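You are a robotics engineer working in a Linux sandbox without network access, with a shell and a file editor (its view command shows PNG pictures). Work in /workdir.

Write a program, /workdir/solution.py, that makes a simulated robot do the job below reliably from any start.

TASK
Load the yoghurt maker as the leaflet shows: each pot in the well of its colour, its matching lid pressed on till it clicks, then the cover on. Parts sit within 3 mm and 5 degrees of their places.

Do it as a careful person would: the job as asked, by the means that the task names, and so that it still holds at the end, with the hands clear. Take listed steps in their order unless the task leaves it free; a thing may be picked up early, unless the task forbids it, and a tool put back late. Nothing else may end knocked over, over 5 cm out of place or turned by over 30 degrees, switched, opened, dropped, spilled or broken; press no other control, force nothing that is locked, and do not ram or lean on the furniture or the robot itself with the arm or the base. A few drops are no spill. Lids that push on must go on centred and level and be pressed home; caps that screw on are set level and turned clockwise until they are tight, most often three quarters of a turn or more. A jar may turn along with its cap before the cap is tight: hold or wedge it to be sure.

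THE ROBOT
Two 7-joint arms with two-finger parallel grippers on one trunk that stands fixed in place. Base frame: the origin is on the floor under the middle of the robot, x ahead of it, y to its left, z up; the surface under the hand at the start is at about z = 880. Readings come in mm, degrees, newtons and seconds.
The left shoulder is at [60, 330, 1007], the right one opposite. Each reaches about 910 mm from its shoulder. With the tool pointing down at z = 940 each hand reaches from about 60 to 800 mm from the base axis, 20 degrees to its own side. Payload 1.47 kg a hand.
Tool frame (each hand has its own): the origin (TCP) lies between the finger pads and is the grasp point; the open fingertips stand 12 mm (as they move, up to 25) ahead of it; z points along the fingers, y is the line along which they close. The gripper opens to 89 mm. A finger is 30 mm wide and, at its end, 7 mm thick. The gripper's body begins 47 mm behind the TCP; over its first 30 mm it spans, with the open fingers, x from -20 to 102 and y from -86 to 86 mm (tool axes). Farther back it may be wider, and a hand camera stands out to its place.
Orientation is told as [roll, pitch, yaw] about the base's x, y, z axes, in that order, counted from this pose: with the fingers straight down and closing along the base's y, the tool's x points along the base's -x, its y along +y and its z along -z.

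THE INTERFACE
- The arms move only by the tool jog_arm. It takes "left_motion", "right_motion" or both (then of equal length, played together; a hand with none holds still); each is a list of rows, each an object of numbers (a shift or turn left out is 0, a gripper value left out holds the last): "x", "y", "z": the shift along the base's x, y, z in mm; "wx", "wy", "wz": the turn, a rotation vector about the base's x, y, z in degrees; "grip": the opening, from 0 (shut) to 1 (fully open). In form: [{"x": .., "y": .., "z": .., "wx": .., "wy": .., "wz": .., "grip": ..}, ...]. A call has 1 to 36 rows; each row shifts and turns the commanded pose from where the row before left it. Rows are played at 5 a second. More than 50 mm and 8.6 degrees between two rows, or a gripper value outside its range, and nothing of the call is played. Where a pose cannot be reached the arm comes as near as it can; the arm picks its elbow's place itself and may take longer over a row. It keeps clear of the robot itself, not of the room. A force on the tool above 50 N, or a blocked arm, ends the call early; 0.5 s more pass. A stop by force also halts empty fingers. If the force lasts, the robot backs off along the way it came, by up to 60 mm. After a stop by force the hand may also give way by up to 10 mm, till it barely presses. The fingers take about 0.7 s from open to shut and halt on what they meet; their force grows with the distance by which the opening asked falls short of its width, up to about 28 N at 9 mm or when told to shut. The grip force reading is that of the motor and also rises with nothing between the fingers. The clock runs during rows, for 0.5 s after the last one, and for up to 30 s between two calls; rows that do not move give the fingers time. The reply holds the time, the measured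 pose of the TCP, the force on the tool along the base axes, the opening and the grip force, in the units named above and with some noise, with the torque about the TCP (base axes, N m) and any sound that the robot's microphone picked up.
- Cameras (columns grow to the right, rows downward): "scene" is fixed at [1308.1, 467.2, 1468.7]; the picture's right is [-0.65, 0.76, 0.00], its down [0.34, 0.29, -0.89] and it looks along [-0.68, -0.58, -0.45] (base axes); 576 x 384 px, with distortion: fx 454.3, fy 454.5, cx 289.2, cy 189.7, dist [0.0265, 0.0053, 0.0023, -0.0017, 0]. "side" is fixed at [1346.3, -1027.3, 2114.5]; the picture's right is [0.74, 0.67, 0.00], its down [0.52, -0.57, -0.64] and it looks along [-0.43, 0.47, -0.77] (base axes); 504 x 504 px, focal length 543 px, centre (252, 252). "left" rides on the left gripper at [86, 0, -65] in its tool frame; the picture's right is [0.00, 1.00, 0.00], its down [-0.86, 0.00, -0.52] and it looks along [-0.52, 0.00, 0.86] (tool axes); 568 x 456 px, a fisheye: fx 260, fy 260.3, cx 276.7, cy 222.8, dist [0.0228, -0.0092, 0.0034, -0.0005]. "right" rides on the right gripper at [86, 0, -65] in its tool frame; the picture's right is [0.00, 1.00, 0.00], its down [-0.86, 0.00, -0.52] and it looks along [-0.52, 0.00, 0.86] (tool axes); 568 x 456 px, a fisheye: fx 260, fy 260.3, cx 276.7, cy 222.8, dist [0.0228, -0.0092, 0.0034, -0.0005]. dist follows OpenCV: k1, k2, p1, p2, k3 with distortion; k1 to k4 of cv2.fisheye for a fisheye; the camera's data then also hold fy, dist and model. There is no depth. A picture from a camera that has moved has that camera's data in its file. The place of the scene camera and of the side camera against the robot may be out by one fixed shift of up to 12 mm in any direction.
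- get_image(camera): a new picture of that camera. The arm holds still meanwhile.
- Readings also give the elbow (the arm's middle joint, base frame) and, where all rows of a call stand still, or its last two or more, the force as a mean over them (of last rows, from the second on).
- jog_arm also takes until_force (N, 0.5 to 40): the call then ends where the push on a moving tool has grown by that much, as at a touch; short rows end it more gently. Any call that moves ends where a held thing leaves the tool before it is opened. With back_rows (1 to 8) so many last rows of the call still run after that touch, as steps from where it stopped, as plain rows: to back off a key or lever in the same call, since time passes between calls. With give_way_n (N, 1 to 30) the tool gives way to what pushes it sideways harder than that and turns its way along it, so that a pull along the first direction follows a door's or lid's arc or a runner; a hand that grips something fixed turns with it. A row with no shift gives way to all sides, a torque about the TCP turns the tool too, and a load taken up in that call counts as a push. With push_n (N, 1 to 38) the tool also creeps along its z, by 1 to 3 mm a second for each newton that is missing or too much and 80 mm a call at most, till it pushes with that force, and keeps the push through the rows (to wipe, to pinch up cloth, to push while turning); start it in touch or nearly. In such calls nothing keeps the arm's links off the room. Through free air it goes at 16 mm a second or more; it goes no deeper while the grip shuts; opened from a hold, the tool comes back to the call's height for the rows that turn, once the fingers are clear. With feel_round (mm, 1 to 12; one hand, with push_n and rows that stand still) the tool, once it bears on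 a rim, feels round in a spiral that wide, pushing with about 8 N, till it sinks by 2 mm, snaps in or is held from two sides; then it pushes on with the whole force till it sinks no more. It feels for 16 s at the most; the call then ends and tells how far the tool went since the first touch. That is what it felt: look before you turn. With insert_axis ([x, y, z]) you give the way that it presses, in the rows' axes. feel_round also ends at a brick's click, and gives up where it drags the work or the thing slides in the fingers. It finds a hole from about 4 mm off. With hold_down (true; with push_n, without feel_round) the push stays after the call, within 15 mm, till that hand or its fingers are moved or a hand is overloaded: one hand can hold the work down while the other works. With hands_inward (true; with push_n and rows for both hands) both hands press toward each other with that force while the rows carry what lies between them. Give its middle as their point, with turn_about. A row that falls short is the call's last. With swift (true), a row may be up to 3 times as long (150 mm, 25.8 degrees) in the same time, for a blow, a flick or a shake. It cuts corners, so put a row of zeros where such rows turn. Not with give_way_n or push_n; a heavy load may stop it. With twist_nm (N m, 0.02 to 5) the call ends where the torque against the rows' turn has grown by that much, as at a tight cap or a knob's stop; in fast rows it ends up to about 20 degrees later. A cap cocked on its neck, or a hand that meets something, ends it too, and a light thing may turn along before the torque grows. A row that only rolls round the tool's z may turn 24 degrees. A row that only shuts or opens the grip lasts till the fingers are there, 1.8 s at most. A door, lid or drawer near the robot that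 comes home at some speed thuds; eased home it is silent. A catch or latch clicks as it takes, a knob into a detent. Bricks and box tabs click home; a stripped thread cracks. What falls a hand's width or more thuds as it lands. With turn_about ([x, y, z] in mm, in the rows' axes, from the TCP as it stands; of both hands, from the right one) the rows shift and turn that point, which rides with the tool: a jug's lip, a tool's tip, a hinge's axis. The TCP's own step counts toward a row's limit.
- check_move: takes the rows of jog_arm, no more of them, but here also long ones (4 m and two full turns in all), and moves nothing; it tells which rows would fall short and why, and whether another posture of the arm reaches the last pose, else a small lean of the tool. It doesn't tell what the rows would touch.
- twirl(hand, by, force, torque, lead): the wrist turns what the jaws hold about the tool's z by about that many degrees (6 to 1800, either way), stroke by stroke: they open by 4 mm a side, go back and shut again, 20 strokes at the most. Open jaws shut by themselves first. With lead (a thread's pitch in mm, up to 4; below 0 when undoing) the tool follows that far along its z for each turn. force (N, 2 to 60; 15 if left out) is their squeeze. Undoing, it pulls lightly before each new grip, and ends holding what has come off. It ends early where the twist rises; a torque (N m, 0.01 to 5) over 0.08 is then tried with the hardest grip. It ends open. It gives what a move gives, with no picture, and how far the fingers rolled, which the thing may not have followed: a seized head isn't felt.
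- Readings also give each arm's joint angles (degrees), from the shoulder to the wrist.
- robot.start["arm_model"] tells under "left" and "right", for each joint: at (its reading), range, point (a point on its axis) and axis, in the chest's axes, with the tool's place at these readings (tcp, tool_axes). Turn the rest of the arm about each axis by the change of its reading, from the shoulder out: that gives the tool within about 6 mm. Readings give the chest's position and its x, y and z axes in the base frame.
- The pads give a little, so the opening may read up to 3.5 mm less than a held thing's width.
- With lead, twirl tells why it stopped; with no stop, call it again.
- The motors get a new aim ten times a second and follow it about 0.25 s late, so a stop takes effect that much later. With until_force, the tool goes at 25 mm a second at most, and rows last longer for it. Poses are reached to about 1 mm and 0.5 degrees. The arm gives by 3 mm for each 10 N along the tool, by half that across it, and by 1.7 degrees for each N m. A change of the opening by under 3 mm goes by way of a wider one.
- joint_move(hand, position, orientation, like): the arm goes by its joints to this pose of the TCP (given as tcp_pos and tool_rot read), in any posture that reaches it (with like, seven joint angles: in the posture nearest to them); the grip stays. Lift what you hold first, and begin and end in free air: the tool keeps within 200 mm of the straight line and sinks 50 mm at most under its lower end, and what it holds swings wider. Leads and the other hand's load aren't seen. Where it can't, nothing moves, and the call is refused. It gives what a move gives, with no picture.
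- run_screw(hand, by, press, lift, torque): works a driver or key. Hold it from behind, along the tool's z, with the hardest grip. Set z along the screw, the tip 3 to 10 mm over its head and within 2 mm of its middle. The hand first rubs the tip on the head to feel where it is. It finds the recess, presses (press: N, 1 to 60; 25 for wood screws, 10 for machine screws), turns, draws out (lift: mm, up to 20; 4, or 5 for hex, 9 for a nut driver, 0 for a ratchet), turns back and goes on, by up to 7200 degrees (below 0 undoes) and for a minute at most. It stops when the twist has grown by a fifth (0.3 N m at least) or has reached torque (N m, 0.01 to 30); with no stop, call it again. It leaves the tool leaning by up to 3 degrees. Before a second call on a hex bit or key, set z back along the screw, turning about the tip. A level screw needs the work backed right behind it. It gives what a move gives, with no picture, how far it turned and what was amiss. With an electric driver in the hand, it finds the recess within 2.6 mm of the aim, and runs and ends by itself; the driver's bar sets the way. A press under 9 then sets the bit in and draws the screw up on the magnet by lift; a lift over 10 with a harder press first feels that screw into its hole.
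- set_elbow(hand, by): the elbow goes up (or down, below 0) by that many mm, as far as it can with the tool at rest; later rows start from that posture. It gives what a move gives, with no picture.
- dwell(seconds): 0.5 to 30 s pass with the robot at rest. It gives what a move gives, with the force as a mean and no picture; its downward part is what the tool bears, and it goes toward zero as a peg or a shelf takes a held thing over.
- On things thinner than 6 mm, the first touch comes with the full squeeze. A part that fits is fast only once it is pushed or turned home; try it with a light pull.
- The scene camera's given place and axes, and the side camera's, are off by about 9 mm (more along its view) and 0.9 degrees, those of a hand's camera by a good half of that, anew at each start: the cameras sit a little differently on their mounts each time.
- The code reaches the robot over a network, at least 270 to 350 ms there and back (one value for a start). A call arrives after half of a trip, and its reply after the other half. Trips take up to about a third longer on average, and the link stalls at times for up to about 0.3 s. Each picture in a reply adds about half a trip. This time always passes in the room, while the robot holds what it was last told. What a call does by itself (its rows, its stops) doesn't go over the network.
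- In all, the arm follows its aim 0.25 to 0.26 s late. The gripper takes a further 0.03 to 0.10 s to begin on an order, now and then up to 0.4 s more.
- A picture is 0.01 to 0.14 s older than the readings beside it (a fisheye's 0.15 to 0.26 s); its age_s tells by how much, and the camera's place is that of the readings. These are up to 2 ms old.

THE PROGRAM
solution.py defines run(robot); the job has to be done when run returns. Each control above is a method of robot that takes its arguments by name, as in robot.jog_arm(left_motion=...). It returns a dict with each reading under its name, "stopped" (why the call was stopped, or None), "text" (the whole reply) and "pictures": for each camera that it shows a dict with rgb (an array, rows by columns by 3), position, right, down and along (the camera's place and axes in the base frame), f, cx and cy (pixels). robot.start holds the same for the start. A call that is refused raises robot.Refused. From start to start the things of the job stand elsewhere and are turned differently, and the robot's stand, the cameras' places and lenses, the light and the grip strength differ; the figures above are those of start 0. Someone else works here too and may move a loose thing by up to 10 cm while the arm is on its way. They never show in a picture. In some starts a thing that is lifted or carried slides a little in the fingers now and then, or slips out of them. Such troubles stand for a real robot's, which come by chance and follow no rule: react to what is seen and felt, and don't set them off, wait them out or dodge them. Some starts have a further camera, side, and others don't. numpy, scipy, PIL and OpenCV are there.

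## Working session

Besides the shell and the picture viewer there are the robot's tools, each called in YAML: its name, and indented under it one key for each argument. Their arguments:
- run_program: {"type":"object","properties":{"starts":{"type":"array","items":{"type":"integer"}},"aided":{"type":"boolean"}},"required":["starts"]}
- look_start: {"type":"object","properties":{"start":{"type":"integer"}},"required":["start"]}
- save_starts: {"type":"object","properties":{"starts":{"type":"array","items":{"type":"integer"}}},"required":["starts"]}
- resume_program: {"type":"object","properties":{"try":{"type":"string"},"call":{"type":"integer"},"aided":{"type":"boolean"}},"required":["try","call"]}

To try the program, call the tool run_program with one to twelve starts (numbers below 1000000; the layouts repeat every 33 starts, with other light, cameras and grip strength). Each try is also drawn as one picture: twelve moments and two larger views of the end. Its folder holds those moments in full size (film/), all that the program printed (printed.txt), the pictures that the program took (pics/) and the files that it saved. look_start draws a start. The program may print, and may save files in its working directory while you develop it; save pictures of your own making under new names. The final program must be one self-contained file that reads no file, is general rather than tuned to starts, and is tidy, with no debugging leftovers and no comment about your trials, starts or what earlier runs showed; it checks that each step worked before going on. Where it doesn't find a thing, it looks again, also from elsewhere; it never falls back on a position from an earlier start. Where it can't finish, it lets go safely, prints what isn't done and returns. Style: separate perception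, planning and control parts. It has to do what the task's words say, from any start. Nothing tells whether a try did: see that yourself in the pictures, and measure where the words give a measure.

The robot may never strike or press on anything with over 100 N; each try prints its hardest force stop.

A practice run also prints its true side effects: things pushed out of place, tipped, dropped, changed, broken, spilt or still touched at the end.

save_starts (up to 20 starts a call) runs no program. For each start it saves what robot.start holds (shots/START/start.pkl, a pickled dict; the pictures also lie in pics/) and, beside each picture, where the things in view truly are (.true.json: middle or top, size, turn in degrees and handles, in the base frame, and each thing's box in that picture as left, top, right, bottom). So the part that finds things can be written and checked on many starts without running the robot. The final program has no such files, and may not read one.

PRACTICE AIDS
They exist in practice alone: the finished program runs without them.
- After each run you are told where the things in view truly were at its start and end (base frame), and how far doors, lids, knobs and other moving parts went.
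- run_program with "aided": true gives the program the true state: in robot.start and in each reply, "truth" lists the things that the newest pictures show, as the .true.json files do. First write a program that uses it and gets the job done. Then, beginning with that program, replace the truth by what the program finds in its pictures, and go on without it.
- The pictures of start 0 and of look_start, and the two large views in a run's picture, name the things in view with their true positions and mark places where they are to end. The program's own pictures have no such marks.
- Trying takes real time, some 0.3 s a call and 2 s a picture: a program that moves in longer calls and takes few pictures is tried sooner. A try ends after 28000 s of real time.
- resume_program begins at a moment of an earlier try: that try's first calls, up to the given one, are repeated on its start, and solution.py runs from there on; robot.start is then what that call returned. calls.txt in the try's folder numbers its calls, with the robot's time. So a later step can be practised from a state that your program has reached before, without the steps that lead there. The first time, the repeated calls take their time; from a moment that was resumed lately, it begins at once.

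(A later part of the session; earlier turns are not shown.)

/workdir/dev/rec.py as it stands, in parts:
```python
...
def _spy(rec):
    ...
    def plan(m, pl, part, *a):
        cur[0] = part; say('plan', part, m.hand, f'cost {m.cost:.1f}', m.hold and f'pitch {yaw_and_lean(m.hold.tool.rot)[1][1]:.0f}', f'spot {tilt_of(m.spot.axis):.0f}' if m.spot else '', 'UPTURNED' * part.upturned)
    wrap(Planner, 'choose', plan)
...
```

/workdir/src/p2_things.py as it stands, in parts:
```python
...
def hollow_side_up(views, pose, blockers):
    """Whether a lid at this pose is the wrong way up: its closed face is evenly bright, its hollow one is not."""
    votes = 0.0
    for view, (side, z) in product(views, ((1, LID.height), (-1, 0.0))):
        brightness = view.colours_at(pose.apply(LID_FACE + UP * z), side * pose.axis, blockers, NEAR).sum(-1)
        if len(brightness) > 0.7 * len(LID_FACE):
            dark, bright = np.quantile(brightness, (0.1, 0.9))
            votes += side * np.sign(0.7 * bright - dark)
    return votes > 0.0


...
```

```bash
cd /workdir; cat src/p3_plan.py src/p4_move.py
```

```text
# ======================================================================================
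# Planning
# ======================================================================================

FINGER_PLAY = 11.0  # the fingers open this much wider than a part
HOVER = 12.0        # the fingertips stop this far over a part for a last look


def tool_rotation(yaw, lean=(0.0, 0.0)):
    """Fingers down, leant by a rotation vector in the hand's own level axes, then turned by yaw."""
    return turn(UP * yaw) @ turn([lean[0], lean[1], 0.0]) @ FINGERS_DOWN


def yaw_and_lean(rot):
    upright = rot @ FINGERS_DOWN
    tilt = tilt_to(upright[:, 2])
    spin = tilt.T @ upright
    return bearing(spin[:, 0]), (turn_vector(tilt) @ spin)[:2]


@dataclass
class Shoulder:
    """What one arm can reach. Swing is the wrist's roll, counted from its end stop."""
    pos: np.ndarray

    SPAN, WRIST_BACK, WRIST_ASIDE = 648.8, 247.0, 76.0

    @property
    def side(self):
        return -np.sign(self.pos[1])

    def swing(self, pose):
        return (self.side * (bearing(pose.pos - self.pos) - yaw_and_lean(pose.rot)[0]) + 30.0) % 360.0 - 30.0

    def yaw_for(self, point, swing):
        return bearing(point - self.pos) - self.side * swing

    def tool_at(self, point, swing, lean=(0.0, 0.0)):
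        point = np.asarray(point, float)
        return Pose(point, tool_rotation(self.yaw_for(point, swing), lean))

    def station(self, distance, inward, z, swing):
        """A pose at some level distance from the shoulder, at an angle toward the robot's middle."""
        return self.tool_at(self.pos + distance * heading(self.side * inward), swing).at_height(z)

    def slack(self, pos, axis):
        """How much farther the arm could stretch with the tool at these places, pointing these ways."""
        arm = pos - self.WRIST_BACK * axis - self.pos
        along = (arm * axis).sum(-1)
        aside = np.linalg.norm(arm - along[..., None] * axis, axis=-1)
        return self.SPAN - np.hypot(along, aside - self.WRIST_ASIDE)

    def drawn_in(self, point, distance):
        """The point, brought to within a level distance of the shoulder."""
        offset = (point - self.pos) * [1, 1, 0]
        return point - offset * max(0.0, 1.0 - distance / np.linalg.norm(offset))

    def within_reach(self, pose):
        """The pose, drawn in if the arm would be nearly straight there."""
        lack = max(14.0 - self.slack(pose.pos, pose.axis), 0.0)
        return pose.shifted(-1.1 * lack * heading(bearing(pose.pos - self.pos)))

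    def route(self, start, end, step, turn_step=8.0):
        """Poses along a straight line, turning the way round that avoids the wrist's end stop."""
        ends = [np.r_[pose.pos, self.yaw_for(pose.pos, self.swing(pose)), yaw_and_lean(pose.rot)[1]]
                for pose in (start, end)]
        change = ends[1] - ends[0]
        turning = abs(change[3]) + np.linalg.norm(change[4:])
        count = int(np.ceil(max(np.linalg.norm(change[:3]) / step, turning / turn_step, 1.0)))
        return [Pose(v[:3], tool_rotation(v[3], v[4:])) for v in np.linspace(*ends, count + 1)[1:]]


def gripper_points(gap, lead):
    """Points on the outside of the fingers, links, body and camera, in the tool frame."""
    fingers = [(x, side * (gap / 2 + share * (7.0 + 0.43 * back)), lead - back)
               for back in (0, 7, 14, 22, 30, 38, 48, 60) for x in (-15, -7, 0, 7, 15)
               for side in (-1, 1) for share in (0.0, 1.0) if share or abs(x) == 15]
    links = [(x, y, -47) for x in (-20, 20) for y in (-86, -65, -40, 0, 40, 65, 86)]
    body = [(x, y, -77) for x in (-40, 40) for y in (-50, 0, 50)]
    camera = [(x, y, -47) for x in (50, 70, 87, 104) for y in (-20, 0, 20)]
    return np.array(fingers + links + body + camera, float)


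def part_points(kind):
    """Points on the underside and the top edge of a part, in its own frame."""
    ring = heading(np.linspace(0.0, 360.0, int(kind.radius / 2), endpoint=False))
    return np.concatenate([kind.radius * ring, 0.6 * kind.radius * ring, kind.bulk[-1][0] * ring + UP * kind.height])


@dataclass
class Hold:
    """How the tool sits on a part, but for a turn about the part's axis."""
    kind: Kind
    tool: Pose

    @classmethod
    def planned(cls, kind, pitch):
        """The hold with the tool pitched about the jaws' line, and the fingertips' lower corners at the tip height."""
        rot = tool_rotation(0.0, (0.0, pitch))
        height = kind.tip_height - kind.pinch * rot[2, 2] + 15.0 * abs(rot[0, 2])
        return cls(kind, Pose(UP * height - (fingertip_lead(kind.grip_width) - kind.pinch) * rot[:, 2], rot))

    @classmethod
    def seen(cls, kind, part, tool):
        tool = part.inverse() * tool
        return cls(kind, spun(-yaw_and_lean(tool.rot)[0]) * tool)

    def tool_on(self, part, yaw):
        return part * spun(yaw) * self.tool

    def part_in(self, tool):
        part = tool * self.tool.inverse()
        return Pose(part.pos, tilt_to(part.axis))

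    def points(self, loaded):
        """The open gripper, with the part if loaded, in the tool frame."""
        hand = gripper_points(self.kind.grip_width + FINGER_PLAY, fingertip_lead(self.kind.grip_width))
        return np.concatenate([hand, self.tool.inverse().apply(part_points(self.kind))]) if loaded else hand


@dataclass
class Room:
    """What is in the way. Beyond the fence, which runs round the job's things, nothing is known."""
    columns: list
    bench: float
    cruise: float
    fence: np.ndarray

    def gaps(self, points):
        """How far each point is beside each column, and above it."""
        x, y, radius, _, top = np.array([astuple(column) for column in self.columns]).T
        return np.hypot(points[..., :1] - x, points[..., 1:2] - y) - radius, points[..., 2:] - top

    def clearance(self, points):
        beside, above = self.gaps(points)
        return np.maximum(beside, above).min((-1, -2))

    def lift_to_pass(self, points, margin=10.0, berth=12.0):
        """How far these points must rise to pass over all that is near."""
        beside, above = self.gaps(points)
        over_things = np.where(beside < berth, margin - above, -np.inf).max((-1, -2))
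        return np.maximum(over_things, self.cruise - points[..., 2].min(-1))

    def trespass(self, points):
        """How far these points reach beyond the fence."""
        return (points[..., :2] @ self.fence[:, :2].T + self.fence[:, 2]).max((-1, -2))


def lifted(path, points, room):
    """A path, raised into an arch on which these points of the tool clear all things."""
    heights = np.array([pose.pos[2] for pose in path])
    needed = heights + room.lift_to_pass(np.array([pose.apply(points) for pose in path]))
    heights = np.maximum(heights, ndimage.maximum_filter1d(needed, 3))
    for first in range(len(path)):
        for last in range(first + 2, len(path)):
            span = slice(first, last + 1)
            heights[span] = np.maximum(heights[span], np.linspace(heights[first], heights[last], last - first + 1))
    return [pose.at_height(z) for pose, z in zip(path, heights)]


def transit(shoulder, start, end, points, room, step):
    """Poses from over the start to over the end that are clear of all things and within the arm's reach."""
    line = [start] + shoulder.route(start, end, step)
    bent = [shoulder.within_reach(high).at_height(low.pos[2]) for low, high in zip(line, lifted(line, points, room))]
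    return lifted(bent, points, room)


@dataclass
class Stance:
    """How the hand stands at a part: its yaw, and how far over the part it waits."""
    cost: float
    yaw: float
    rise: float

    def tool(self, hold, part, height):
        """The tool over its grip on the part: as nearly straight up as the fingers can slide off it."""
        jaws = (part * spun(self.yaw)).rot[:, 1]
        way_out = UP - jaws[2] * jaws
        return hold.tool_on(part, self.yaw).shifted(height * way_out / np.linalg.norm(way_out))

    def hover(self, hold, part):
        return self.tool(hold, part, self.rise)


def best_stance(shoulder, hold, part, room, barred=()):
    """The stance that leaves the gripper most room and reach; barred are yaws that have failed."""
    swings = np.arange(25.0, 261.0, 3.0)
    yaws = shoulder.yaw_for(part.pos, swings)
    tools = [hold.tool_on(part, yaw) for yaw in yaws]
    places, frames = np.array([tool.pos for tool in tools]), np.array([tool.rot for tool in tools])
    hand, load = (np.array([tool.apply(points) for tool in tools]) for points in map(hold.points, (False, True)))
    rise = np.maximum(room.lift_to_pass(load), HOVER + hold.kind.height - hold.kind.tip_height)
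    clearance, lowest = room.clearance(hand), hand[..., 2].min(-1)
    body_height = hand[:, hold.points(False)[:, 2] < -45.0, 2].min(-1) - room.bench
    overlean = np.array([max(tilt_of(-tool.axis) - 32.0, 0.0) for tool in tools])
    slack = shoulder.slack(places + rise[:, None] * UP, frames[..., 2]) - overlean
    jaws_slope = np.abs(frames[:, 2, 1])
    outward = np.degrees(np.arcsin(frames[..., 2] @ heading(bearing(part.pos - shoulder.pos))))  # straightens the wrist
    flaws = [2.0 - clearance / 5.0, 2.0 - body_height / 5.0, 2.0 - slack / 12.5, room.trespass(hand) / 45.0,
             overlean / 12.0, (outward - 28.0) / 4.0, 5.0 * jaws_slope]
    cost = (np.maximum(flaws, 0) ** 2).sum(0) + np.maximum(40.0 - swings, 0) / 40.0 + swings / 400.0
    floor = np.clip(lowest.max() - 1.0, room.bench - 4.0, room.bench + 1.5)
    cost[(clearance < 1.0) | (slack < 3.0) | (lowest < floor) | (overlean > 25.0) | (outward > 37.0)] = np.inf
    for yaw in barred:
        cost += 1.5 * np.cos(np.radians(yaws - yaw)) ** 4
    best = int(np.argmin(cost))
    return Stance(float(cost[best]), float(yaws[best]), float(rise[best]))


@dataclass
class Move:
    """A way for one arm to take a part to its place, or to a spot on the bench to be taken anew."""
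    cost: float
    hand: str = ""
    hold: Hold = None
    stance: Stance = None
    spot: Pose = None


def cheapest(moves):
    return min(moves, key=lambda move: move.cost)


class Planner:
    """Chooses the order of the parts, and the arm and the grasp for each."""

    EASY = 3.0  # a move that costs no more than this needs no second thought

    def __init__(self, scene, shoulders):
        self.scene, self.shoulders = scene, shoulders
        self.failed_yaws = {part: [] for part in scene.parts}
        self.fence_posts = np.array([shoulder.pos[:2] for shoulder in shoulders.values()])

    def due(self):
        """The parts that the leaflet's first unfinished step still lacks, those for the far wells first."""
        def reach(part):
            return level_distance(self.scene.goal(part).pos, self.shoulders["right"].pos)

        parts = sorted((part for part in self.scene.parts if not part.placed), key=reach, reverse=True)
        steps = [[part for part in parts if part.kind is kind and part.colour in group]
                 for kind in (POT, LID) for group in LEAFLET_GROUPS]
        return next(filter(None, steps), parts)

    def next_move(self, parts):
        """The first of the parts that can be gripped where it is, with its move; or None."""
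        moves = ((part, self.choose(part)) for part in parts if part.pose)
        return next(((part, move) for part, move in moves if move.cost < np.inf), None)

    def room(self, without=()):
        """Travel is higher than any loose pot or lid, wherever someone may have put it."""
        scene, ring = self.scene, heading(np.arange(0.0, 360.0, 30.0))[:, :2]
        hull = ConvexHull(np.concatenate([self.fence_posts] + [(c.x, c.y) + c.radius * ring for c in scene.columns()]))
        self.fence_posts = hull.points[hull.vertices]
        loose = [part for part in scene.parts if part.pose and not part.placed and part not in without]
        tops = [part.columns()[0].top for part in loose if part.kind is not COVER]
        return Room(scene.columns(without), scene.bench, max(tops + [scene.bench + 35.0]) + 10.0, hull.equations)

    def free_spot(self, room):
        """The place in the hand-over area with most bare bench round it, or None."""
        beside, _ = room.gaps(self.scene.spots)
        space = np.minimum(np.minimum(self.scene.bare_reach + 30.0, beside.min(-1)), 110.0)
        best = np.argmax(space - 0.02 * np.linalg.norm(self.scene.spots - self.scene.spots.mean(0), axis=1))
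        return Pose(self.scene.spots[best].astype(float)) if space[best] > 65.0 else None

    def choose(self, part):
        """Straight to its place if that is easy, or else by way of a spot where either hand grips it well.

        A part that has toppled may first be laid on that spot, pointing a way in which a hand can raise it.
        An upturned lid is stood on its edge there, and then laid over to the other side.
        """
        kind, here, goal, room = part.kind, part.pose, self.scene.goal(part), self.room(without=[part])

        def best_move(start, end):
            barred, lean_cost = self.failed_yaws[part] if start is here else (), 1.0 if end is goal else 0.3
            return cheapest(self._move(hand, kind, start, end, room, lean_cost, barred) for hand in self.shoulders)

        def first_of(*legs):
            """The move for the first of these legs (start, end), with the cost of them all."""
            first, *later = (best_move(*leg) for leg in legs)
            return replace(first, spot=legs[0][1], cost=first.cost + sum(move.cost + 1.0 for move in later))

        direct = Move(np.inf) if part.upturned else best_move(here, goal)
        spot = self.free_spot(room) if direct.cost > self.EASY and kind is not COVER else None
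        if spot is None:
            return direct
        ways = heading(np.arange(0.0, 360.0, 90.0)) if part.upturned or tilt_of(here.axis) > 45.0 else []
        laid = [Pose(spot.pos + UP * kind.radius - way * kind.height / 2, tilt_to(way)) for way in ways]
        if part.upturned:
            plans = [(*legs, (turned_round(pose), spot)) for pose in laid
                     for legs in ([(here, pose)], [(here, spot), (spot, pose)])]
        else:
            plans = [((here, spot), (spot, goal))] + [((here, pose), (pose, spot), (spot, goal)) for pose in laid]
        return cheapest([direct] + [first_of(*legs) for legs in plans])

    def _move(self, hand, kind, start, goal, room, lean_cost, barred):
        """The best move of one hand, which pitches no more against the part than room and reach call for."""
        shoulder, moves, tilt = self.shoulders[hand], [], tilt_of(goal.axis)
        for lean, pitch in sorted((abs(abs(pitch) - tilt), pitch) for pitch in np.arange(-88.0, 89.0, 4.0)):
            cost = lean_cost * (lean / 10.0) ** 2
            if lean > 32.5 + abs(tilt_of(start.axis) - tilt) / 4.0 or moves and cost > cheapest(moves).cost:
                break
            hold = Hold.planned(kind, pitch)
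            stance = best_stance(shoulder, hold, start, room, barred)
            if stance.cost < np.inf:
                cost += best_stance(shoulder, hold, goal, room).cost
            moves.append(Move(cost + stance.cost, hand, hold, stance))
        return cheapest(moves)


# ======================================================================================
# Control
# ======================================================================================

class Trouble(Exception):
    """A step did not come out as planned; it is worth looking again and trying anew."""


class Arm:
    """One arm with its gripper and camera. aim is the pose that the arm was last told."""

    MOST_ROWS = 36
    FREE_STEP, CARRY_STEP, LIFT_STEP, GUARDED_STEP, GENTLE_STEP = 40.0, 28.0, 15.0, 5.0, 2.0  # mm a row

    def __init__(self, robot, name):
        self.robot, self.name, self.reading = robot, name, robot.start
        chest = Pose(np.array(robot.start["chest position"]), np.array(robot.start["chest axes"]).T)
        self.shoulder = Shoulder(chest.apply(robot.start["arm_model"][name]["point"][1]))
        self.mount, self.reading_error = np.zeros(6), np.zeros(3)
        self.aim = self.pose
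        self.hold = None
        self.clicked = False

    def read(self, what):
        return np.array(self.reading[f"{self.name}_{what}"], float)

    @property
    def pose(self):
        rot = Rotation.from_euler("xyz", self.read("tool_rot"), degrees=True).as_matrix()
        return Pose(self.read("tcp_pos") - self.reading_error, rot @ FINGERS_DOWN)

    @property
    def gap(self):
        return float(self.read("finger_gap"))

    @property
    def load(self):
        """The pose of the held part."""
        return self.hold.part_in(self.pose)

    def call(self, control, **arguments):
        try:
            return control(**arguments)
        except self.robot.Refused as refusal:
            raise Trouble(f"the robot refused a call ({refusal})") from refusal

    def look(self):
        """Take a picture; its camera's place also brings the readings into line with the pictures."""
        view = View(self.call(self.robot.get_image, camera=self.name)["pictures"][self.name], self.gap, self.mount)
        error = 0.5 * (self.pose.pos - view.tool.pos)
        self.reading_error, self.aim = self.reading_error + error, self.aim.shifted(-error)
        return view

    def jog(self, rows, **options):
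        self.reading = self.call(self.robot.jog_arm, **{f"{self.name}_motion": rows}, **options)
        self.clicked |= "snap" in str(self.reading.get("heard"))
        if self.hold and (self.gap < 0.6 * self.hold.kind.grip_width or self.read("gripper_force") < 7.0):
            self.aim, self.hold = self.pose, None
            raise Trouble("it slipped out of the fingers")

    def raise_elbow(self):
        """An elbow that has drifted aside would drive the first joint into its stop on a long move.

        So would raising it from far round the back; that waits till the hand is nearer.
        """
        _, forward, aside = self.read("joint angles")[:3]
        if abs(aside) > 20.0 and (forward > 0.0 or abs(aside) < 65.0):
            self.reading = self.call(self.robot.set_elbow, hand=self.name, by=200.0)
            self.aim = self.pose

    def move(self, *targets, step=FREE_STEP, gap=None, **options):
        """Go through the targets on straight lines; False if the arm was stopped or fell short."""
        if level_distance(self.aim.pos, targets[-1].pos) > 80.0:
            self.raise_elbow()
        path = [self.aim]
        for target in targets:
            path += self.shoulder.route(path[-1], target, step)
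        path.append(path[-1])
        grip = {} if gap is None else {"grip": min(gap / FULL_OPENING, 1.0)}
        for first in range(0, len(path) - 1, self.MOST_ROWS):
            poses = path[first:first + self.MOST_ROWS + 1]
            shifts = [np.r_[b.pos - a.pos, turn_vector(b.rot @ a.rot.T)].tolist() for a, b in zip(poses, poses[1:])]
            self.jog([dict(zip(("x", "y", "z", "wx", "wy", "wz"), shift), **grip) for shift in shifts], **options)
            if self.reading["stopped"] or not self.pose.is_near(poses[-1], 6.0, 3.0):
                self.aim = self.pose
                return False
            self.aim = poses[-1]
        return True

    def travel(self, target, room, gap=None):
        """Go to a pose over all that is in the way."""
        points = self.hold.points(True) if self.hold else gripper_points(FULL_OPENING, fingertip_lead(0.0))
        step = self.CARRY_STEP if self.hold else self.FREE_STEP
        for _ in range(2):
            first, *rest = transit(self.shoulder, self.aim, target, points, room, step)
            corners = [] if first.is_near(self.aim, 1.0, 1.0) else [first, first]
            corners += rest + ([] if rest[-1].is_near(target, 0.01, 1.0) else [rest[-1], target])
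            if self.move(*corners, step=step, gap=gap):
                return
        raise Trouble(f"the {self.name} arm did not get where it was sent")

    def glide(self, targets, force, step=GUARDED_STEP):
        """Go slowly to each target, making up for the miss at the one before; False on a touch."""
        for target in targets:
            if not self.move(target, step=step, until_force=force):
                return False
            self.aim = self.pose
        return True

    def feel_in(self, force):
        """Feel round for the opening that the held part has just missed, and push it in."""
        self.jog([{"z": 0.0}] * 2, push_n=force, feel_round=4.0, insert_axis=[0.0, 0.0, -1.0])
        self.aim = self.pose

    def grip(self, hold):
        """Shut the fingers; False if they do not end on a part of this kind."""
        self.jog([{"grip": 0.0}])
        if abs(self.gap - hold.kind.grip_width) > 4.0:
            self.jog([{"grip": (hold.kind.grip_width + FINGER_PLAY) / FULL_OPENING}])
            return False
        self.hold = hold
        return True

    def release(self):
        width, self.hold = self.hold.kind.grip_width, None
        self.jog([{"grip": (width + FINGER_PLAY) / FULL_OPENING}])

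    def put_down(self, floor):
        """Lower the held part till it touches, let go, and come back up."""
        start = self.aim
        self.glide([start.raised(floor - 10.0 - self.load.pos[2])], 4.0, 3.0)
        self.release()
        self.move(start, step=self.LIFT_STEP)

    def unwind(self):
        """Roll a wrist that stands near its far end stop back into its working range."""
        rows = int((self.read("joint angles")[6] - 90.0) / 8.0)
        if rows > 0:
            self.jog([{"wz": 8.0 * float(self.shoulder.side)}] * rows)
            self.aim = self.pose
```

```bash
cd /workdir; cat src/p5_job.py; cat dev/lib.py; cat dev/t43.py; cat dev/show.py
```

```text
# ======================================================================================
# The job
# ======================================================================================

class GiveUp(Exception):
    """The job cannot be finished."""


class Job:
    PARKING = (295.0, -18.0, 1170.0, 40.0)  # distance from the shoulder, inward angle, height, swing
    STATIONS = ((470.0, -8.0), (500.0, 12.0), (550.0, 30.0), (400.0, 38.0))  # distance, inward angle
    TOURS = ((1140.0, 30.0), (1100.0, 65.0), (1150.0, 100.0))  # height, swing
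    CLOSE_LOOKS = {"right": (540.0, ((180, 30, 0), (210, 110, 20), (210, 110, -20), (180, 200, 0))),
                   "left": (570.0, ((220, 30, 0), (220, 100, 0)))}  # farthest distance; height, swing, lean
    MOST_MOVES = 70
    MOST_FAILURES = 8  # in a row with one part

    def __init__(self, robot):
        self.arms = {name: Arm(robot, name) for name in ("left", "right")}
        self.scene = self.planner = None

    def run(self):
        """Bring the parts to their places in the leaflet's order, looking round anew after any mishap."""
        self.get_bearings()
        in_doubt, stuck = bool(self.scene.missing()), 0
        for _ in range(self.MOST_MOVES):
            if in_doubt:
                self.survey()
            due = self.planner.due()
            if not due:
                return
            choice = self.planner.next_move(due)
            stuck = 0 if choice else stuck + 1
            if stuck > 2:
                raise GiveUp(f"the {due[0]} is lost or cannot be gripped where it is")
            in_doubt = not (choice and self.attempt(*choice))
        raise GiveUp("too many moves went wrong")

    def wind_up(self):
        """Get both hands empty and clear, and tell what is not done."""
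        for arm in self.arms.values():
            with suppress(Trouble):
                if arm.hold:
                    arm.put_down(self.scene.bench)
                self.park(arm)
        undone = [str(part) for part in self.scene.parts if not part.placed] if self.scene else ["every part"]
        print(f"Not in place: {', '.join(undone)}." if undone else "The yoghurt maker is loaded and covered.")

    # ---- keeping the arms out of each other's way

    def park(self, arm):
        parking = arm.shoulder.station(*self.PARKING)
        if arm.aim.is_near(parking, 10.0, 5.0):
            return
        if self.planner:
            arm.travel(parking, self.planner.room(), gap=FULL_OPENING)
        else:
            arm.move(parking, gap=FULL_OPENING)

    def use(self, hand):
        """The arm of this name, with the other one parked."""
        for arm in self.arms.values():
            if arm.name != hand:
                self.park(arm)
        return self.arms[hand]

    # ---- looking round

    def tour(self, hand, height, swing):
        """Pictures of one side of the bench from above."""
        arm = self.use(hand)
        self.park(arm)
        views = [arm.look()]
        for distance, inward in self.STATIONS:
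            arm.move(arm.shoulder.station(distance, inward, height, swing))
            views.append(arm.look())
        return views

    def circle_maker(self, hand, maker):
        """Pictures of the maker with the hand turned and leant in several ways."""
        arm, (distance, stances), views = self.use(hand), self.CLOSE_LOOKS[hand], []
        over = arm.shoulder.drawn_in(maker.pos, distance)
        for height, swing, lean in stances:
            pose = arm.shoulder.tool_at(over + UP * height, swing, (0.0, lean))
            arm.move(pose.shifted((DECK_HEIGHT - height) * pose.axis * [1, 1, 0]))
            views.append(arm.look())
        return views

    def calibrate_on_maker(self, tour):
        """Find the maker and how both hand cameras are mounted; the scene and the views, or None."""
        left, right = self.arms["left"], self.arms["right"]
        right_views = self.tour("right", *tour)
        maker = search_maker(right_views, MAKER_AREA, BENCH_GUESS)
        if maker is None:
            return None
        close = self.circle_maker("right", maker)
        right.mount, maker, quality = calibrate(close + right_views, maker, (15.0, 15.0, 3.0, 3.0))
        wells = well_colours([view.mounted(right.mount) for view in close], maker)
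        if quality < SURE_FIT or wells is None:
            return None
        left_views = self.tour("left", *tour) + self.circle_maker("left", maker)
        left.mount, _, quality = calibrate(left_views[-4:], maker, (0.01,) * 4)
        if quality < SURE_FIT:
            return None
        return Scene(maker, wells), [View(view.picture, view.gap, arm.mount)
                                     for arm, views in ((right, right_views), (left, left_views)) for view in views]

    def get_bearings(self):
        """Find the maker, the cameras' mounts and the parts."""
        for arm in self.arms.values():
            arm.unwind()
        found = next(filter(None, map(self.calibrate_on_maker, self.TOURS)), None)
        if found is None:
            raise GiveUp("the yoghurt maker was not found")
        self.scene, views = found
        self.planner = Planner(self.scene, {name: arm.shoulder for name, arm in self.arms.items()})
        self.scene.find_parts(views)

    def survey(self):
        """Find the maker and the parts anew, looking from elsewhere while any is missing."""
        views = []
        for tour in self.TOURS:
            views += self.tour("left", *tour) + self.tour("right", *tour)
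            if self.scene.find_maker(views):
                self.scene.find_parts(views)
                if not self.scene.missing() and not self.scene.unseated(views):
                    return
        self.scene.find_strays(views)

    # ---- moving the parts

    def attempt(self, part, move):
        """Make one move, which ends with the hand empty; False if it went wrong."""
        arm, origin = self.arms[move.hand], part.pose
        try:
            self.use(move.hand)
            if self.pick(arm, part, move):
                self.check_hold(arm, part)
                if move.spot:
                    self.set_down(arm, part, move.spot)
                else:
                    self.place(arm, part)
                self.planner.failed_yaws[part].clear()
            return True
        except Trouble as trouble:
            print(f"{part}: {trouble}; looking again")
        self.planner.failed_yaws[part].append(move.stance.yaw)
        if arm.hold:
            self.put_back(arm, part, origin)
        if len(self.planner.failed_yaws[part]) >= self.MOST_FAILURES:
            raise GiveUp(f"the {part} does not go to its place")
        part.lose(arm.pose)
        return False

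    def pick(self, arm, part, move):
        """Grip and lift a part; False if a last look shows that it needs a new plan."""
        kind, hold, stance, expected = part.kind, move.hold, move.stance, part.pose
        arm.travel(stance.hover(hold, expected), self.planner.room(), gap=kind.grip_width + FINGER_PLAY)
        part.pose = self.scene.sight(part, arm.look(), expected)
        if part.pose is None:
            raise Trouble("it is not where it was")
        if level_distance(part.pose.pos, expected.pos) > 5.0:
            return False
        way_in = [stance.tool(hold, part.pose, height) for height in (kind.height - kind.tip_height + 3.0, 0.0)]
        gripped = arm.glide(way_in, 5.0) and arm.grip(hold)
        arm.move(stance.hover(hold, part.pose), step=arm.LIFT_STEP)
        if not gripped:
            raise Trouble("the fingers did not get round it")
        return True

    def check_hold(self, arm, part):
        """See how the part sits in the hand now."""
        view = arm.look()
        seen = sight_in_hand(part.looks, view, arm.hold.part_in(view.tool))
        if seen is None:
            raise Trouble("it does not show in the hand")
        arm.hold = Hold.seen(part.kind, seen, view.tool)
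        part.pose = arm.load
        return view

    def hover_over(self, arm, part, goal):
        """Carry the held part over a goal, which may move with the maker, allowing for a slide on the way."""
        for _ in range(4):
            room, expected = self.planner.room(without=[part]), goal()
            stance = best_stance(arm.shoulder, arm.hold, expected, room)
            if stance.cost == np.inf:
                raise Trouble("there is no room for the hand")
            arm.travel(stance.hover(arm.hold, expected), room)
            view = self.check_hold(arm, part)
            if level_distance(expected.pos, self.scene.maker.pos) < MAKER_RADIUS and not self.scene.track_maker([view]):
                raise Trouble("the maker is not where it was")
            if stance.hover(arm.hold, goal()).is_near(arm.pose, 7.0, 5.0):
                break
        return stance

    def put_back(self, arm, part, origin):
        """Stand the held part where it came from, or else where the hand is."""
        with suppress(Trouble):
            self.hover_over(arm, part, lambda: origin)
        with suppress(Trouble):
            if arm.hold:
                arm.put_down(self.scene.bench)

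    def let_go(self, arm, part, stance, goal):
        """Open, rise, and see where the part has come to stand."""
        arm.release()
        arm.move(arm.aim.raised(stance.rise), step=arm.LIFT_STEP)
        part.pose = self.scene.sight(part, arm.look(), goal)
        if part.pose is None:
            raise Trouble("it does not show where it was let go")

    def set_down(self, arm, part, spot):
        """Stand the held part on a free spot."""
        stance = self.hover_over(arm, part, lambda: spot)
        if arm.glide([stance.tool(arm.hold, spot, 5.0)], 5.0):
            arm.glide([stance.tool(arm.hold, spot, -8.0)], 4.0, arm.GENTLE_STEP)
        if arm.load.pos[2] > spot.pos[2] + BOARD_THICKNESS + 4.0:
            arm.move(stance.hover(arm.hold, spot), step=arm.LIFT_STEP)
            raise Trouble("it does not go down on the bench")
        self.let_go(arm, part, stance, spot)
        part.settle()

    def place(self, arm, part):
        """Put the held part in its place, and check that it sits there."""
        for feel in (False, True, True):
            stance = self.hover_over(arm, part, lambda: self.scene.goal(part))
            goal = self.scene.goal(part)
            if self.seat(arm, part, stance, goal, feel):
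                break
            arm.move(arm.aim.at_height(stance.hover(arm.hold, goal).pos[2]), step=arm.LIFT_STEP)
        else:
            raise Trouble("it does not go down into its place")
        self.let_go(arm, part, stance, goal)
        if level_distance(part.pose.pos, goal.pos) > 3.5:
            raise Trouble("it sits off its place")
        part.pose, part.placed = goal, True

    def seat(self, arm, part, stance, goal, feel):
        """Lower the held part into its place; True when it is all the way down. A lid is pressed till it clicks."""
        def at(height):
            return stance.tool(arm.hold, goal, height)

        def short():
            return arm.load.pos[2] - goal.pos[2]

        entry, arm.clicked = part.kind.entry, False
        if arm.glide([at(entry + 9.0), at(entry + 2.0)], 5.0):
            arm.glide([at(-12.0)], 7.0, 3.0)
        if feel and 3.0 < short() < entry + 4.0 and not arm.clicked:
            arm.feel_in(10.0)
        if part.kind is not LID:
            return short() < (8.0 if part.kind is POT else 3.0)
        if arm.clicked or short() < 5.0:
            for force in (14.0, 24.0):
                arm.glide([arm.aim.raised(-20.0)], force, arm.GENTLE_STEP)
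                if arm.clicked:
                    break
        part.clicked = arm.clicked
        return part.clicked


def run(robot):
    job = Job(robot)
    try:
        job.run()
    except (GiveUp, Trouble) as reason:
        print(f"Stopped: {reason}.")
    finally:
        job.wind_up()
import sys, glob, json, pickle, numpy as np, cv2, types
sys.path.insert(0,'/workdir/dev')
src=''.join(open(f).read() for f in sorted(glob.glob('/workdir/src/p*.py')))
open('/workdir/dev/built.py','w').write(src)
import built as S
from geo import load, loadpic
from scipy.spatial.transform import Rotation as Rot
np.set_printoptions(precision=2,suppress=True,linewidth=200)
def toolpose(d,h): return S.Pose(np.array(d[h+'_tcp_pos']),Rot.from_euler('xyz',d[h+'_tool_rot'],degrees=True).as_matrix()@S.FINGERS_DOWN)
def startview(d,h,m=np.zeros(6)): return S.View(d['pictures'][h],d[h+'_finger_gap'],m)
def draw(view,items,z=2,mask=True):
    im=np.array(view.picture["rgb"],np.float32)
    if mask: im[view.open==0]=im[view.open==0]*.6+[0,0,90]
    im=cv2.resize(im.astype(np.uint8)[:,:,::-1],None,fx=z,fy=z,interpolation=cv2.INTER_CUBIC)
    for o,p,*c in items:
        P=p.apply(o.points); ok=S.arc_shows(o.arcs,view.facing(P,o.normals@p.rot.T))
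        for q in view.project(P[ok]): cv2.circle(im,tuple(np.round((q*z+(z-1)/2)*16).astype(int)),16,c[0] if c else (255,0,255),-1,16,4)
    return im
def tile(ims,cols,out='/workdir/v/a.png'):
    ims=list(ims)
    while len(ims)%cols: ims.append(np.zeros_like(ims[0]))
    cv2.imwrite(out,np.vstack([np.hstack(ims[i:i+cols]) for i in range(0,len(ims),cols)]))
STARTS=sorted(int(p.split('/')[-1]) for p in glob.glob('/workdir/shots/*'))
def loadviews(run):
    V=pickle.load(open(f'/workdir/runs/{run}/views.pkl','rb'))
    return V
def mkview(v,m=np.zeros(6)): return S.View(v['picture'],v['gap'],m)
def survey(s,run='007'):
    C=pickle.load(open(f'/workdir/dev/calib{run}.pkl','rb'))[s]
    V=loadviews(f'{run}_start{s}')
    return [mkview(v,C[v['arm']]) for v in V if v['tag']!='still'],S.Pose(C['pos'],C['rot']),load(s)[1]
import replay as _rp
FLV=_rp.FL
def cases(run,what):
    """(fit record, view, kind, expected, truth) for each recorded fit."""
    F=_rp.Fake(run)
    for f in pickle.load(open(f'/workdir/runs/{run}/fits.pkl','rb')):
        if f['what'].strip()!=what: continue
        r=F.full(f['n']); v=S.View(list(r['pictures'].values())[0],f['gap'],np.zeros(6)); v.camera=S.Pose(*f['camera'])
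        w=f['part'].split(); kind={'pot':S.POT,'lid':S.LID,'cover':S.COVER}[w[-1]]
        name='yoghurt maker cover' if kind is S.COVER else FLV[w[0]]+' yoghurt pot' if kind is S.POT else w[0]+' pot lid'
        yield f,v,kind,S.Pose(*f['expected']),F.truth.get(name)
import re
def runviews(run,a,b):
    """calibrated views of calls a..b, the newest truth, and the maker."""
    F=_rp.Fake(run); txt=open(F.dir+'/fits.txt').read().split('\n'); cal=[l for l in txt if ' calib ' in l][-2:]
    mounts=dict(zip(('right','left'),[json.loads(re.search(r'\[.*?\]',l)[0]) for l in cal])); V=[]
    for n in range(1,min(b+1,len(F.L))):
        for t in F.L[n][2].get('truth',[]): F.truth[t['name']]=dict(t,n=n)
        if F.L[n][0]=='get_image' and n>=a: h=F.L[n][1]['camera']; V.append(S.View(F.full(n)['pictures'][h],88.7,np.array(mounts[h])))
    l=[l for l in txt if ' maker True' in l and int(l.split()[0])<=b][-1]; m=re.search(r'\[(.*)\] (\S+)',l)
    return V,F.truth,S.Pose(np.array(m[1].split(),float),S.turn(S.UP*float(m[2])))
def crop(v,c,items=(),z=3,r=220):
    im=np.pad(draw(v,items,z=z,mask=False),((r,r),(r,r),(0,0))); x,y=np.clip((v.project(c)*z).astype(int),0,[568*z-1,456*z-1])
    return im[y:y+2*r,x:x+2*r]
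def nearest(V,c,k):
    c=np.array(c,float); ok=[v for v in V if v.shows(c[None])[0]]
    return sorted(ok,key=lambda v:np.linalg.norm(v.camera.pos-c))[:k]
from ds import *
import time
def case(run,a,b,name):
    V,T,mk=runviews(run,a,b); V=V[-30:]; sc=scene(dict(maker=mk.pos),T); sc.maker=mk
    p=next(p for p in sc.parts if str(p)==name); t=T[rp.tname(p)]; p.lose(S.Pose(np.array(t['centre'],float)+[20,20,60]))
    return V,sc,p,t
if __name__=='__main__':
  for c in (('025_start71',215,282,'white pot'),('025_start35',298,364,'brown pot'),('025_start76',245,311,'red pot')):
    V,sc,p,t=case(*c); k=p.kind; cen=np.array(t['centre'],float); bl=sc.columns()
    G=[]; sa=S.search_askew; fp=S.fit_part; F=[]
    def spy(*a): r=sa(*a); G.extend(r); return r
    def spy2(*a,**kw): r=fp(*a,**kw); F.append((a[2],*r)); return r
    S.search_askew=spy; S.fit_part=spy2; t0=time.time(); C=sc._fallen(p,V); S.search_askew=sa; S.fit_part=fp
    print(c,len(V),len(C),len(F),round(time.time()-t0))
    G.sort(key=lambda g:-g[0]/p.remoteness(g[1])); d=lambda g:np.linalg.norm(g.apply([0,0,k.height/2])-cen)
    near=S.nearest_views(V,S.box_round(cen,20),cen[2],10); n=0
    for i,(s,g) in enumerate(G):
        if d(g)<9 and abs(S.tilt_of(g.axis)-t['tilt'])<17 and n<6:
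            n+=1; sm=S.colour_of(k,near,g,bl); f,q=fp(k,near,g,bl,height_spread=8.,tilt_spread=10.)
            print('  rank',i,f'score {s:.2f} d {d(g):.0f}',g.axis,len(sm),np.median(S.colour_misses(sm[None],p.colour)).round(1),f'-> q {q:.2f} d {d(f):.1f} tilt {S.tilt_of(f.axis):.0f}')
    for g,f,q in sorted(F,key=lambda x:-x[2])[:4]: print(f'  best q {q:.2f} d {d(f):.1f} tilt {S.tilt_of(f.axis):.0f}',f.axis)
import sys,pickle,numpy as np
run=sys.argv[1]; a=int(sys.argv[2]) if len(sys.argv)>2 else 0; b=int(sys.argv[3]) if len(sys.argv)>3 else 9999
L=pickle.load(open(f'/workdir/runs/{run}/log.pkl','rb'))
np.set_printoptions(precision=1,suppress=True,linewidth=250)
last=L[0][2]
for n,(name,k,r) in enumerate(L):
    if name=='start': continue
    if name=='get_image':
        if a<=n<=b: print(n,'pic',k['camera'])
        continue
    h='left' if 'left_motion' in k or k.get('hand')=='left' else 'right'; rows=k.get(h+'_motion',[])
    d=np.array([sum(x.get(c,0) for x in rows) for c in 'xyz']); p=np.array(r[h+'_tcp_pos'])
    extra=[l[:230] for l in r['text'].split('\n') if not l.startswith(('left_','right_','chest','clock','left joints','right joints','stops so'))]
    extra=[('TOUCH' if 'changed by as much' in l else l) for l in extra]
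    o={x:v for x,v in k.items() if not x.endswith('motion')}
    if a<=n<=b: print(n,f"{r['clock']:.0f}",h[0],len(rows),'d',d,'p',p,'e',p-np.array(last[h+'_tcp_pos'])-d,r[h+'_tool_rot'],'F',r[h+'_wrist_force'],'g',r[h+'_finger_gap'],*(['J',np.round(r[h+'_joint angles']).astype(int).tolist(),np.round(r[h+'_elbow'])] if len(sys.argv)>4 else []),*o.values(),*extra)
    last=r
```

```bash
cd /workdir; sed -i "s/'UPTURNED' \* part.upturned/'UPTURNED' * bool(part.upturned)/" dev/rec.py; sed -i 's/    return votes > 0.0$/    return bool(votes > 0.0)/' src/p2_things.py; for s in 42 52; do echo == $s; cat runs/026_start$s/printed.txt | grep -v '^ ' | cut -c1-200; grep -n -A32 -m1 -E "plan .* UPTURNED" runs/026_start$s/fits.txt | cut -c1-170; done; echo; tail -42 runs/026_start52/fits.txt | cut -c1-170
```

```text
== 42
faults {'white lid': 'flip2', 'blue lid': 'near50'}
blue pot: it is not where it was; looking again
flipping white lid
white lid: it does not show where it was let go; looking again
Not in place: white lid, brown lid, blue lid, green lid, cover.
Traceback (most recent call last):
TypeError: can't multiply sequence by non-int of type 'numpy.bool'
real 942 cpu 70 MB 298
107:250 plan white lid left cost 17.0 pitch 52 spot 90 UPTURNED
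108-253 sight white lid OK q 0.70 d [1.4 1.7 0. ] tilt 0.0/0 err [1.4 1.7 1.4] col 0.5
109-258  hand white lid OK q 0.90 d [-0.8  0.4  2.8] tilt 0.3/1 err [1.4 1.4 4.1] 
110-260  hand white lid OK q 0.83 d [ 2.  -1.  -0.6] tilt 90.2/90 err [-2.2  0.9  0.4] 
111-262  hand white lid OK q 0.81 d [-1.5  0.1  1.3] tilt 96.9/89 err [-4.   0.4  0.6] 
112-264  hand white lid OK q 0.81 d [ 0.5  0.5 -0.4] tilt 88.4/82 err [-2.8  0.5  1.3] 
113-269 sight white lid NONE q 0.23 d [-6.5  0.7 -0.2] tilt 89.0/180 err [30.5  7.6 22.2] col 2.4
114-294   maker True q 0.82 [ 608.  -230.   881.2] 30.1
115-294 found 
116-     white lid: tilt 0.0/180 err [-1.1  2.  10.4] 
117-     brown lid: tilt 0.0/0 err [1.  1.2 1.4] 
118-     blue lid: tilt 0.0/0 err [-0.3 -0.1  1.4] 
119-     green lid: tilt 0.0/0 err [0.4 0.5 1.4] 
120-     cover: tilt 0.0/0 err [ 0.1 -1.2  1.4]
121-294 unseated 10 []
== 52
faults {'red lid': 'flip1', 'brown lid': 'flip2'}
flipping red lid
red lid: flipped on purpose; looking again
flipping brown lid
brown lid: it does not show where it was let go; looking again
Not in place: brown lid, cover.
Traceback (most recent call last):
TypeError: can't multiply sequence by non-int of type 'numpy.bool'
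real 1531 cpu 194 MB 350
86:210 plan red lid left cost 17.0 pitch 52 spot 90 UPTURNED
87-213 sight red lid OK q 0.57 d [3.  1.7 0. ] tilt 0.0/0 err [2.3 1.8 2.1] col 0.3
88-218  hand red lid OK q 1.00 d [ 0.3 -0.6  3.9] tilt 0.4/0 err [1.7 1.6 6.4] 
89-220  hand red lid OK q 0.82 d [ 1.6 -0.7 -0.5] tilt 89.2/89 err [-4.7 -1.   3. ] 
90-225 sight red lid OK q 0.67 d [ 3.8  4.  -1. ] tilt 84.8/90 err [-1.1 -1.6  1.8] col 0.6
91-247   maker True q 0.82 [ 607.6 -280.6  881.9] 30.0
92-247 found 
93-     red lid: MISSING 
94-     white lid: tilt 0.0/3 err [ 0.4 -1.1  2.1] 
95-     brown lid: tilt 0.0/0 err [-0.7 -0.1  2.1] 
96-     blue lid: tilt 0.0/0 err [-0.8 -0.5  2.1] 
97-     green lid: tilt 0.0/0 err [-1.2 -0.4  2.1] 
98-     cover: tilt 0.0/0 err [-0.7 -0.6  2.1]
99-268   maker True q 0.82 [ 607.6 -280.6  881.9] 30.1
100-268 found 
101-     red lid: MISSING 
102-     white lid: tilt 0.0/3 err [ 0.5 -0.9  2.1] 
103-     brown lid: tilt 0.0/0 err [-0.6 -0.3  2.1] 
104-     blue lid: tilt 0.0/0 err [-0.7 -0.5  2.1] 
105-     green lid: tilt 0.0/0 err [-1.  -0.5  2.1] 
106-     cover: tilt 0.0/0 err [-0.5 -0.6  2.1]
107-289   maker True q 0.83 [ 607.5 -280.6  881.9] 30.1
108-289 found 
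109-     red lid: MISSING 
110-     white lid: tilt 0.0/3 err [ 0.3 -0.6  2.1] 
111-     brown lid: tilt 0.0/0 err [-0.5 -0.4  2.1] 
112-     blue lid: tilt 0.0/0 err [-0.7 -0.5  2.1] 
113-     green lid: tilt 0.0/0 err [-1.1 -0.4  2.1] 
114-     cover: tilt 0.0/0 err [-0.5 -0.6  2.1]
115-289 unseated 30 []
116-289 strays 
117-     yellow pot: tilt 0.0/0 err [-0.1 -0.5  1.9]True 
118-     red pot: tilt 0.0/0 err [-1.1 -0.5  1.9]True 

317   maker True q 0.86 [ 607.7 -280.7  881.9] 30.1
321   seat red lid True off [ 0.1  0.1 -0.5] True
324 sight red lid OK q 0.87 d [-0.1  0.3 -0.1] tilt 0.0/0 err [-1.  -1.3  2. ] col 0.3
324 plan white lid right cost 1.5 pitch -4  
326 sight white lid OK q 0.66 d [ 1.2 -1.   0.1] tilt 0.0/3 err [ 1.5 -1.6  2.1] col 0.9
331  hand white lid OK q 0.95 d [-1.5 -0.2  0.4] tilt 0.6/1 err [ 0.6 -0.7  1.8] 
333  hand white lid OK q 0.97 d [-0.1 -0.  -0.3] tilt 1.7/1 err [-1.1 -1.4  1.7] 
333   maker True q 0.78 [ 607.4 -280.5  881.9] 30.0
337   seat white lid True off [ 0.9 -0.2 -0.2] True
340 sight white lid OK q 0.87 d [ 0.8 -0.2 -0. ] tilt 0.0/0 err [-0.7 -0.8  2. ] col 1.1
340 plan green lid right cost 0.6 pitch 0  
342 sight green lid OK q 1.00 d [ 1.7  0.2 -0.1] tilt 0.0/0 err [ 0.6 -0.2  1.9] col 0.7
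347  hand green lid OK q 1.00 d [-0.4  0.1 -0.2] tilt 0.9/0 err [ 0.1 -0.5  1.9] 
349  hand green lid OK q 0.93 d [-0.1  0.   0.2] tilt 0.1/1 err [ 1.  -0.2  1.6] 
349   maker True q 0.87 [ 608.5 -280.9  881.9] 30.1
353   seat green lid True off [ 0.1  0.6 -0.2] True
356 sight green lid OK q 0.90 d [-0.6  0.6 -0. ] tilt 0.0/0 err [ 0.8 -0.3  2. ] col 0.6
356 plan blue lid right cost 0.5 pitch 0  
358 sight blue lid OK q 0.92 d [ 1.  -0.7  0. ] tilt 0.0/0 err [ 0.3 -1.1  2.1] col 0.1
363  hand blue lid OK q 1.00 d [-0.4  1.  -0.2] tilt 0.6/0 err [ 0.1 -0.6  2.2] 
365  hand blue lid OK q 0.90 d [-0.3 -0.4  4.4] tilt 0.8/0 err [-0.5 -1.9  1.9] 
365   maker True q 0.85 [ 607.6 -280.6  881.9] 30.1
369   seat blue lid True off [ 0.4  0.5 -0.2] True
372 sight blue lid OK q 0.85 d [-0.2  0.4 -0. ] tilt 0.0/0 err [-1.  -1.3  2. ] col 0.0
372 plan brown lid right cost 17.0 pitch 52 spot 90 UPTURNED
374 sight brown lid OK q 0.65 d [-0.3 -0.6  0. ] tilt 0.0/0 err [-0.7 -1.   2.1] col 0.1
379  hand brown lid OK q 0.90 d [ 0.8 -1.   2.6] tilt 0.1/0 err [ 1.  -1.1  4.6] 
381  hand brown lid OK q 0.93 d [ 1.3 -0.8 -0.4] tilt 89.1/90 err [-1.6 -0.9  1.8] 
386 sight brown lid NONE q 0.13 d [ 6.5  0.5 -0.2] tilt 88.8/90 err [ 2.5 20.4  2. ] col 0.2
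410   maker True q 0.80 [ 607.7 -280.8  881.9] 30.0
410 found 
     brown lid: MISSING 
     cover: tilt 0.0/0 err [-0.6 -0.7  2.1]
431   maker True q 0.80 [ 607.6 -280.7  881.9] 30.0
431 found 
     brown lid: MISSING 
     cover: tilt 0.0/0 err [-0.6 -0.6  2.1]
452   maker True q 0.80 [ 607.5 -280.7  881.9] 30.0
452 found 
     brown lid: tilt 28.5/90 err [ 446.9 -689.4  -16.1] 
     cover: tilt 0.0/0 err [-0.5 -0.6  2.1]
452 unseated 30 []
```

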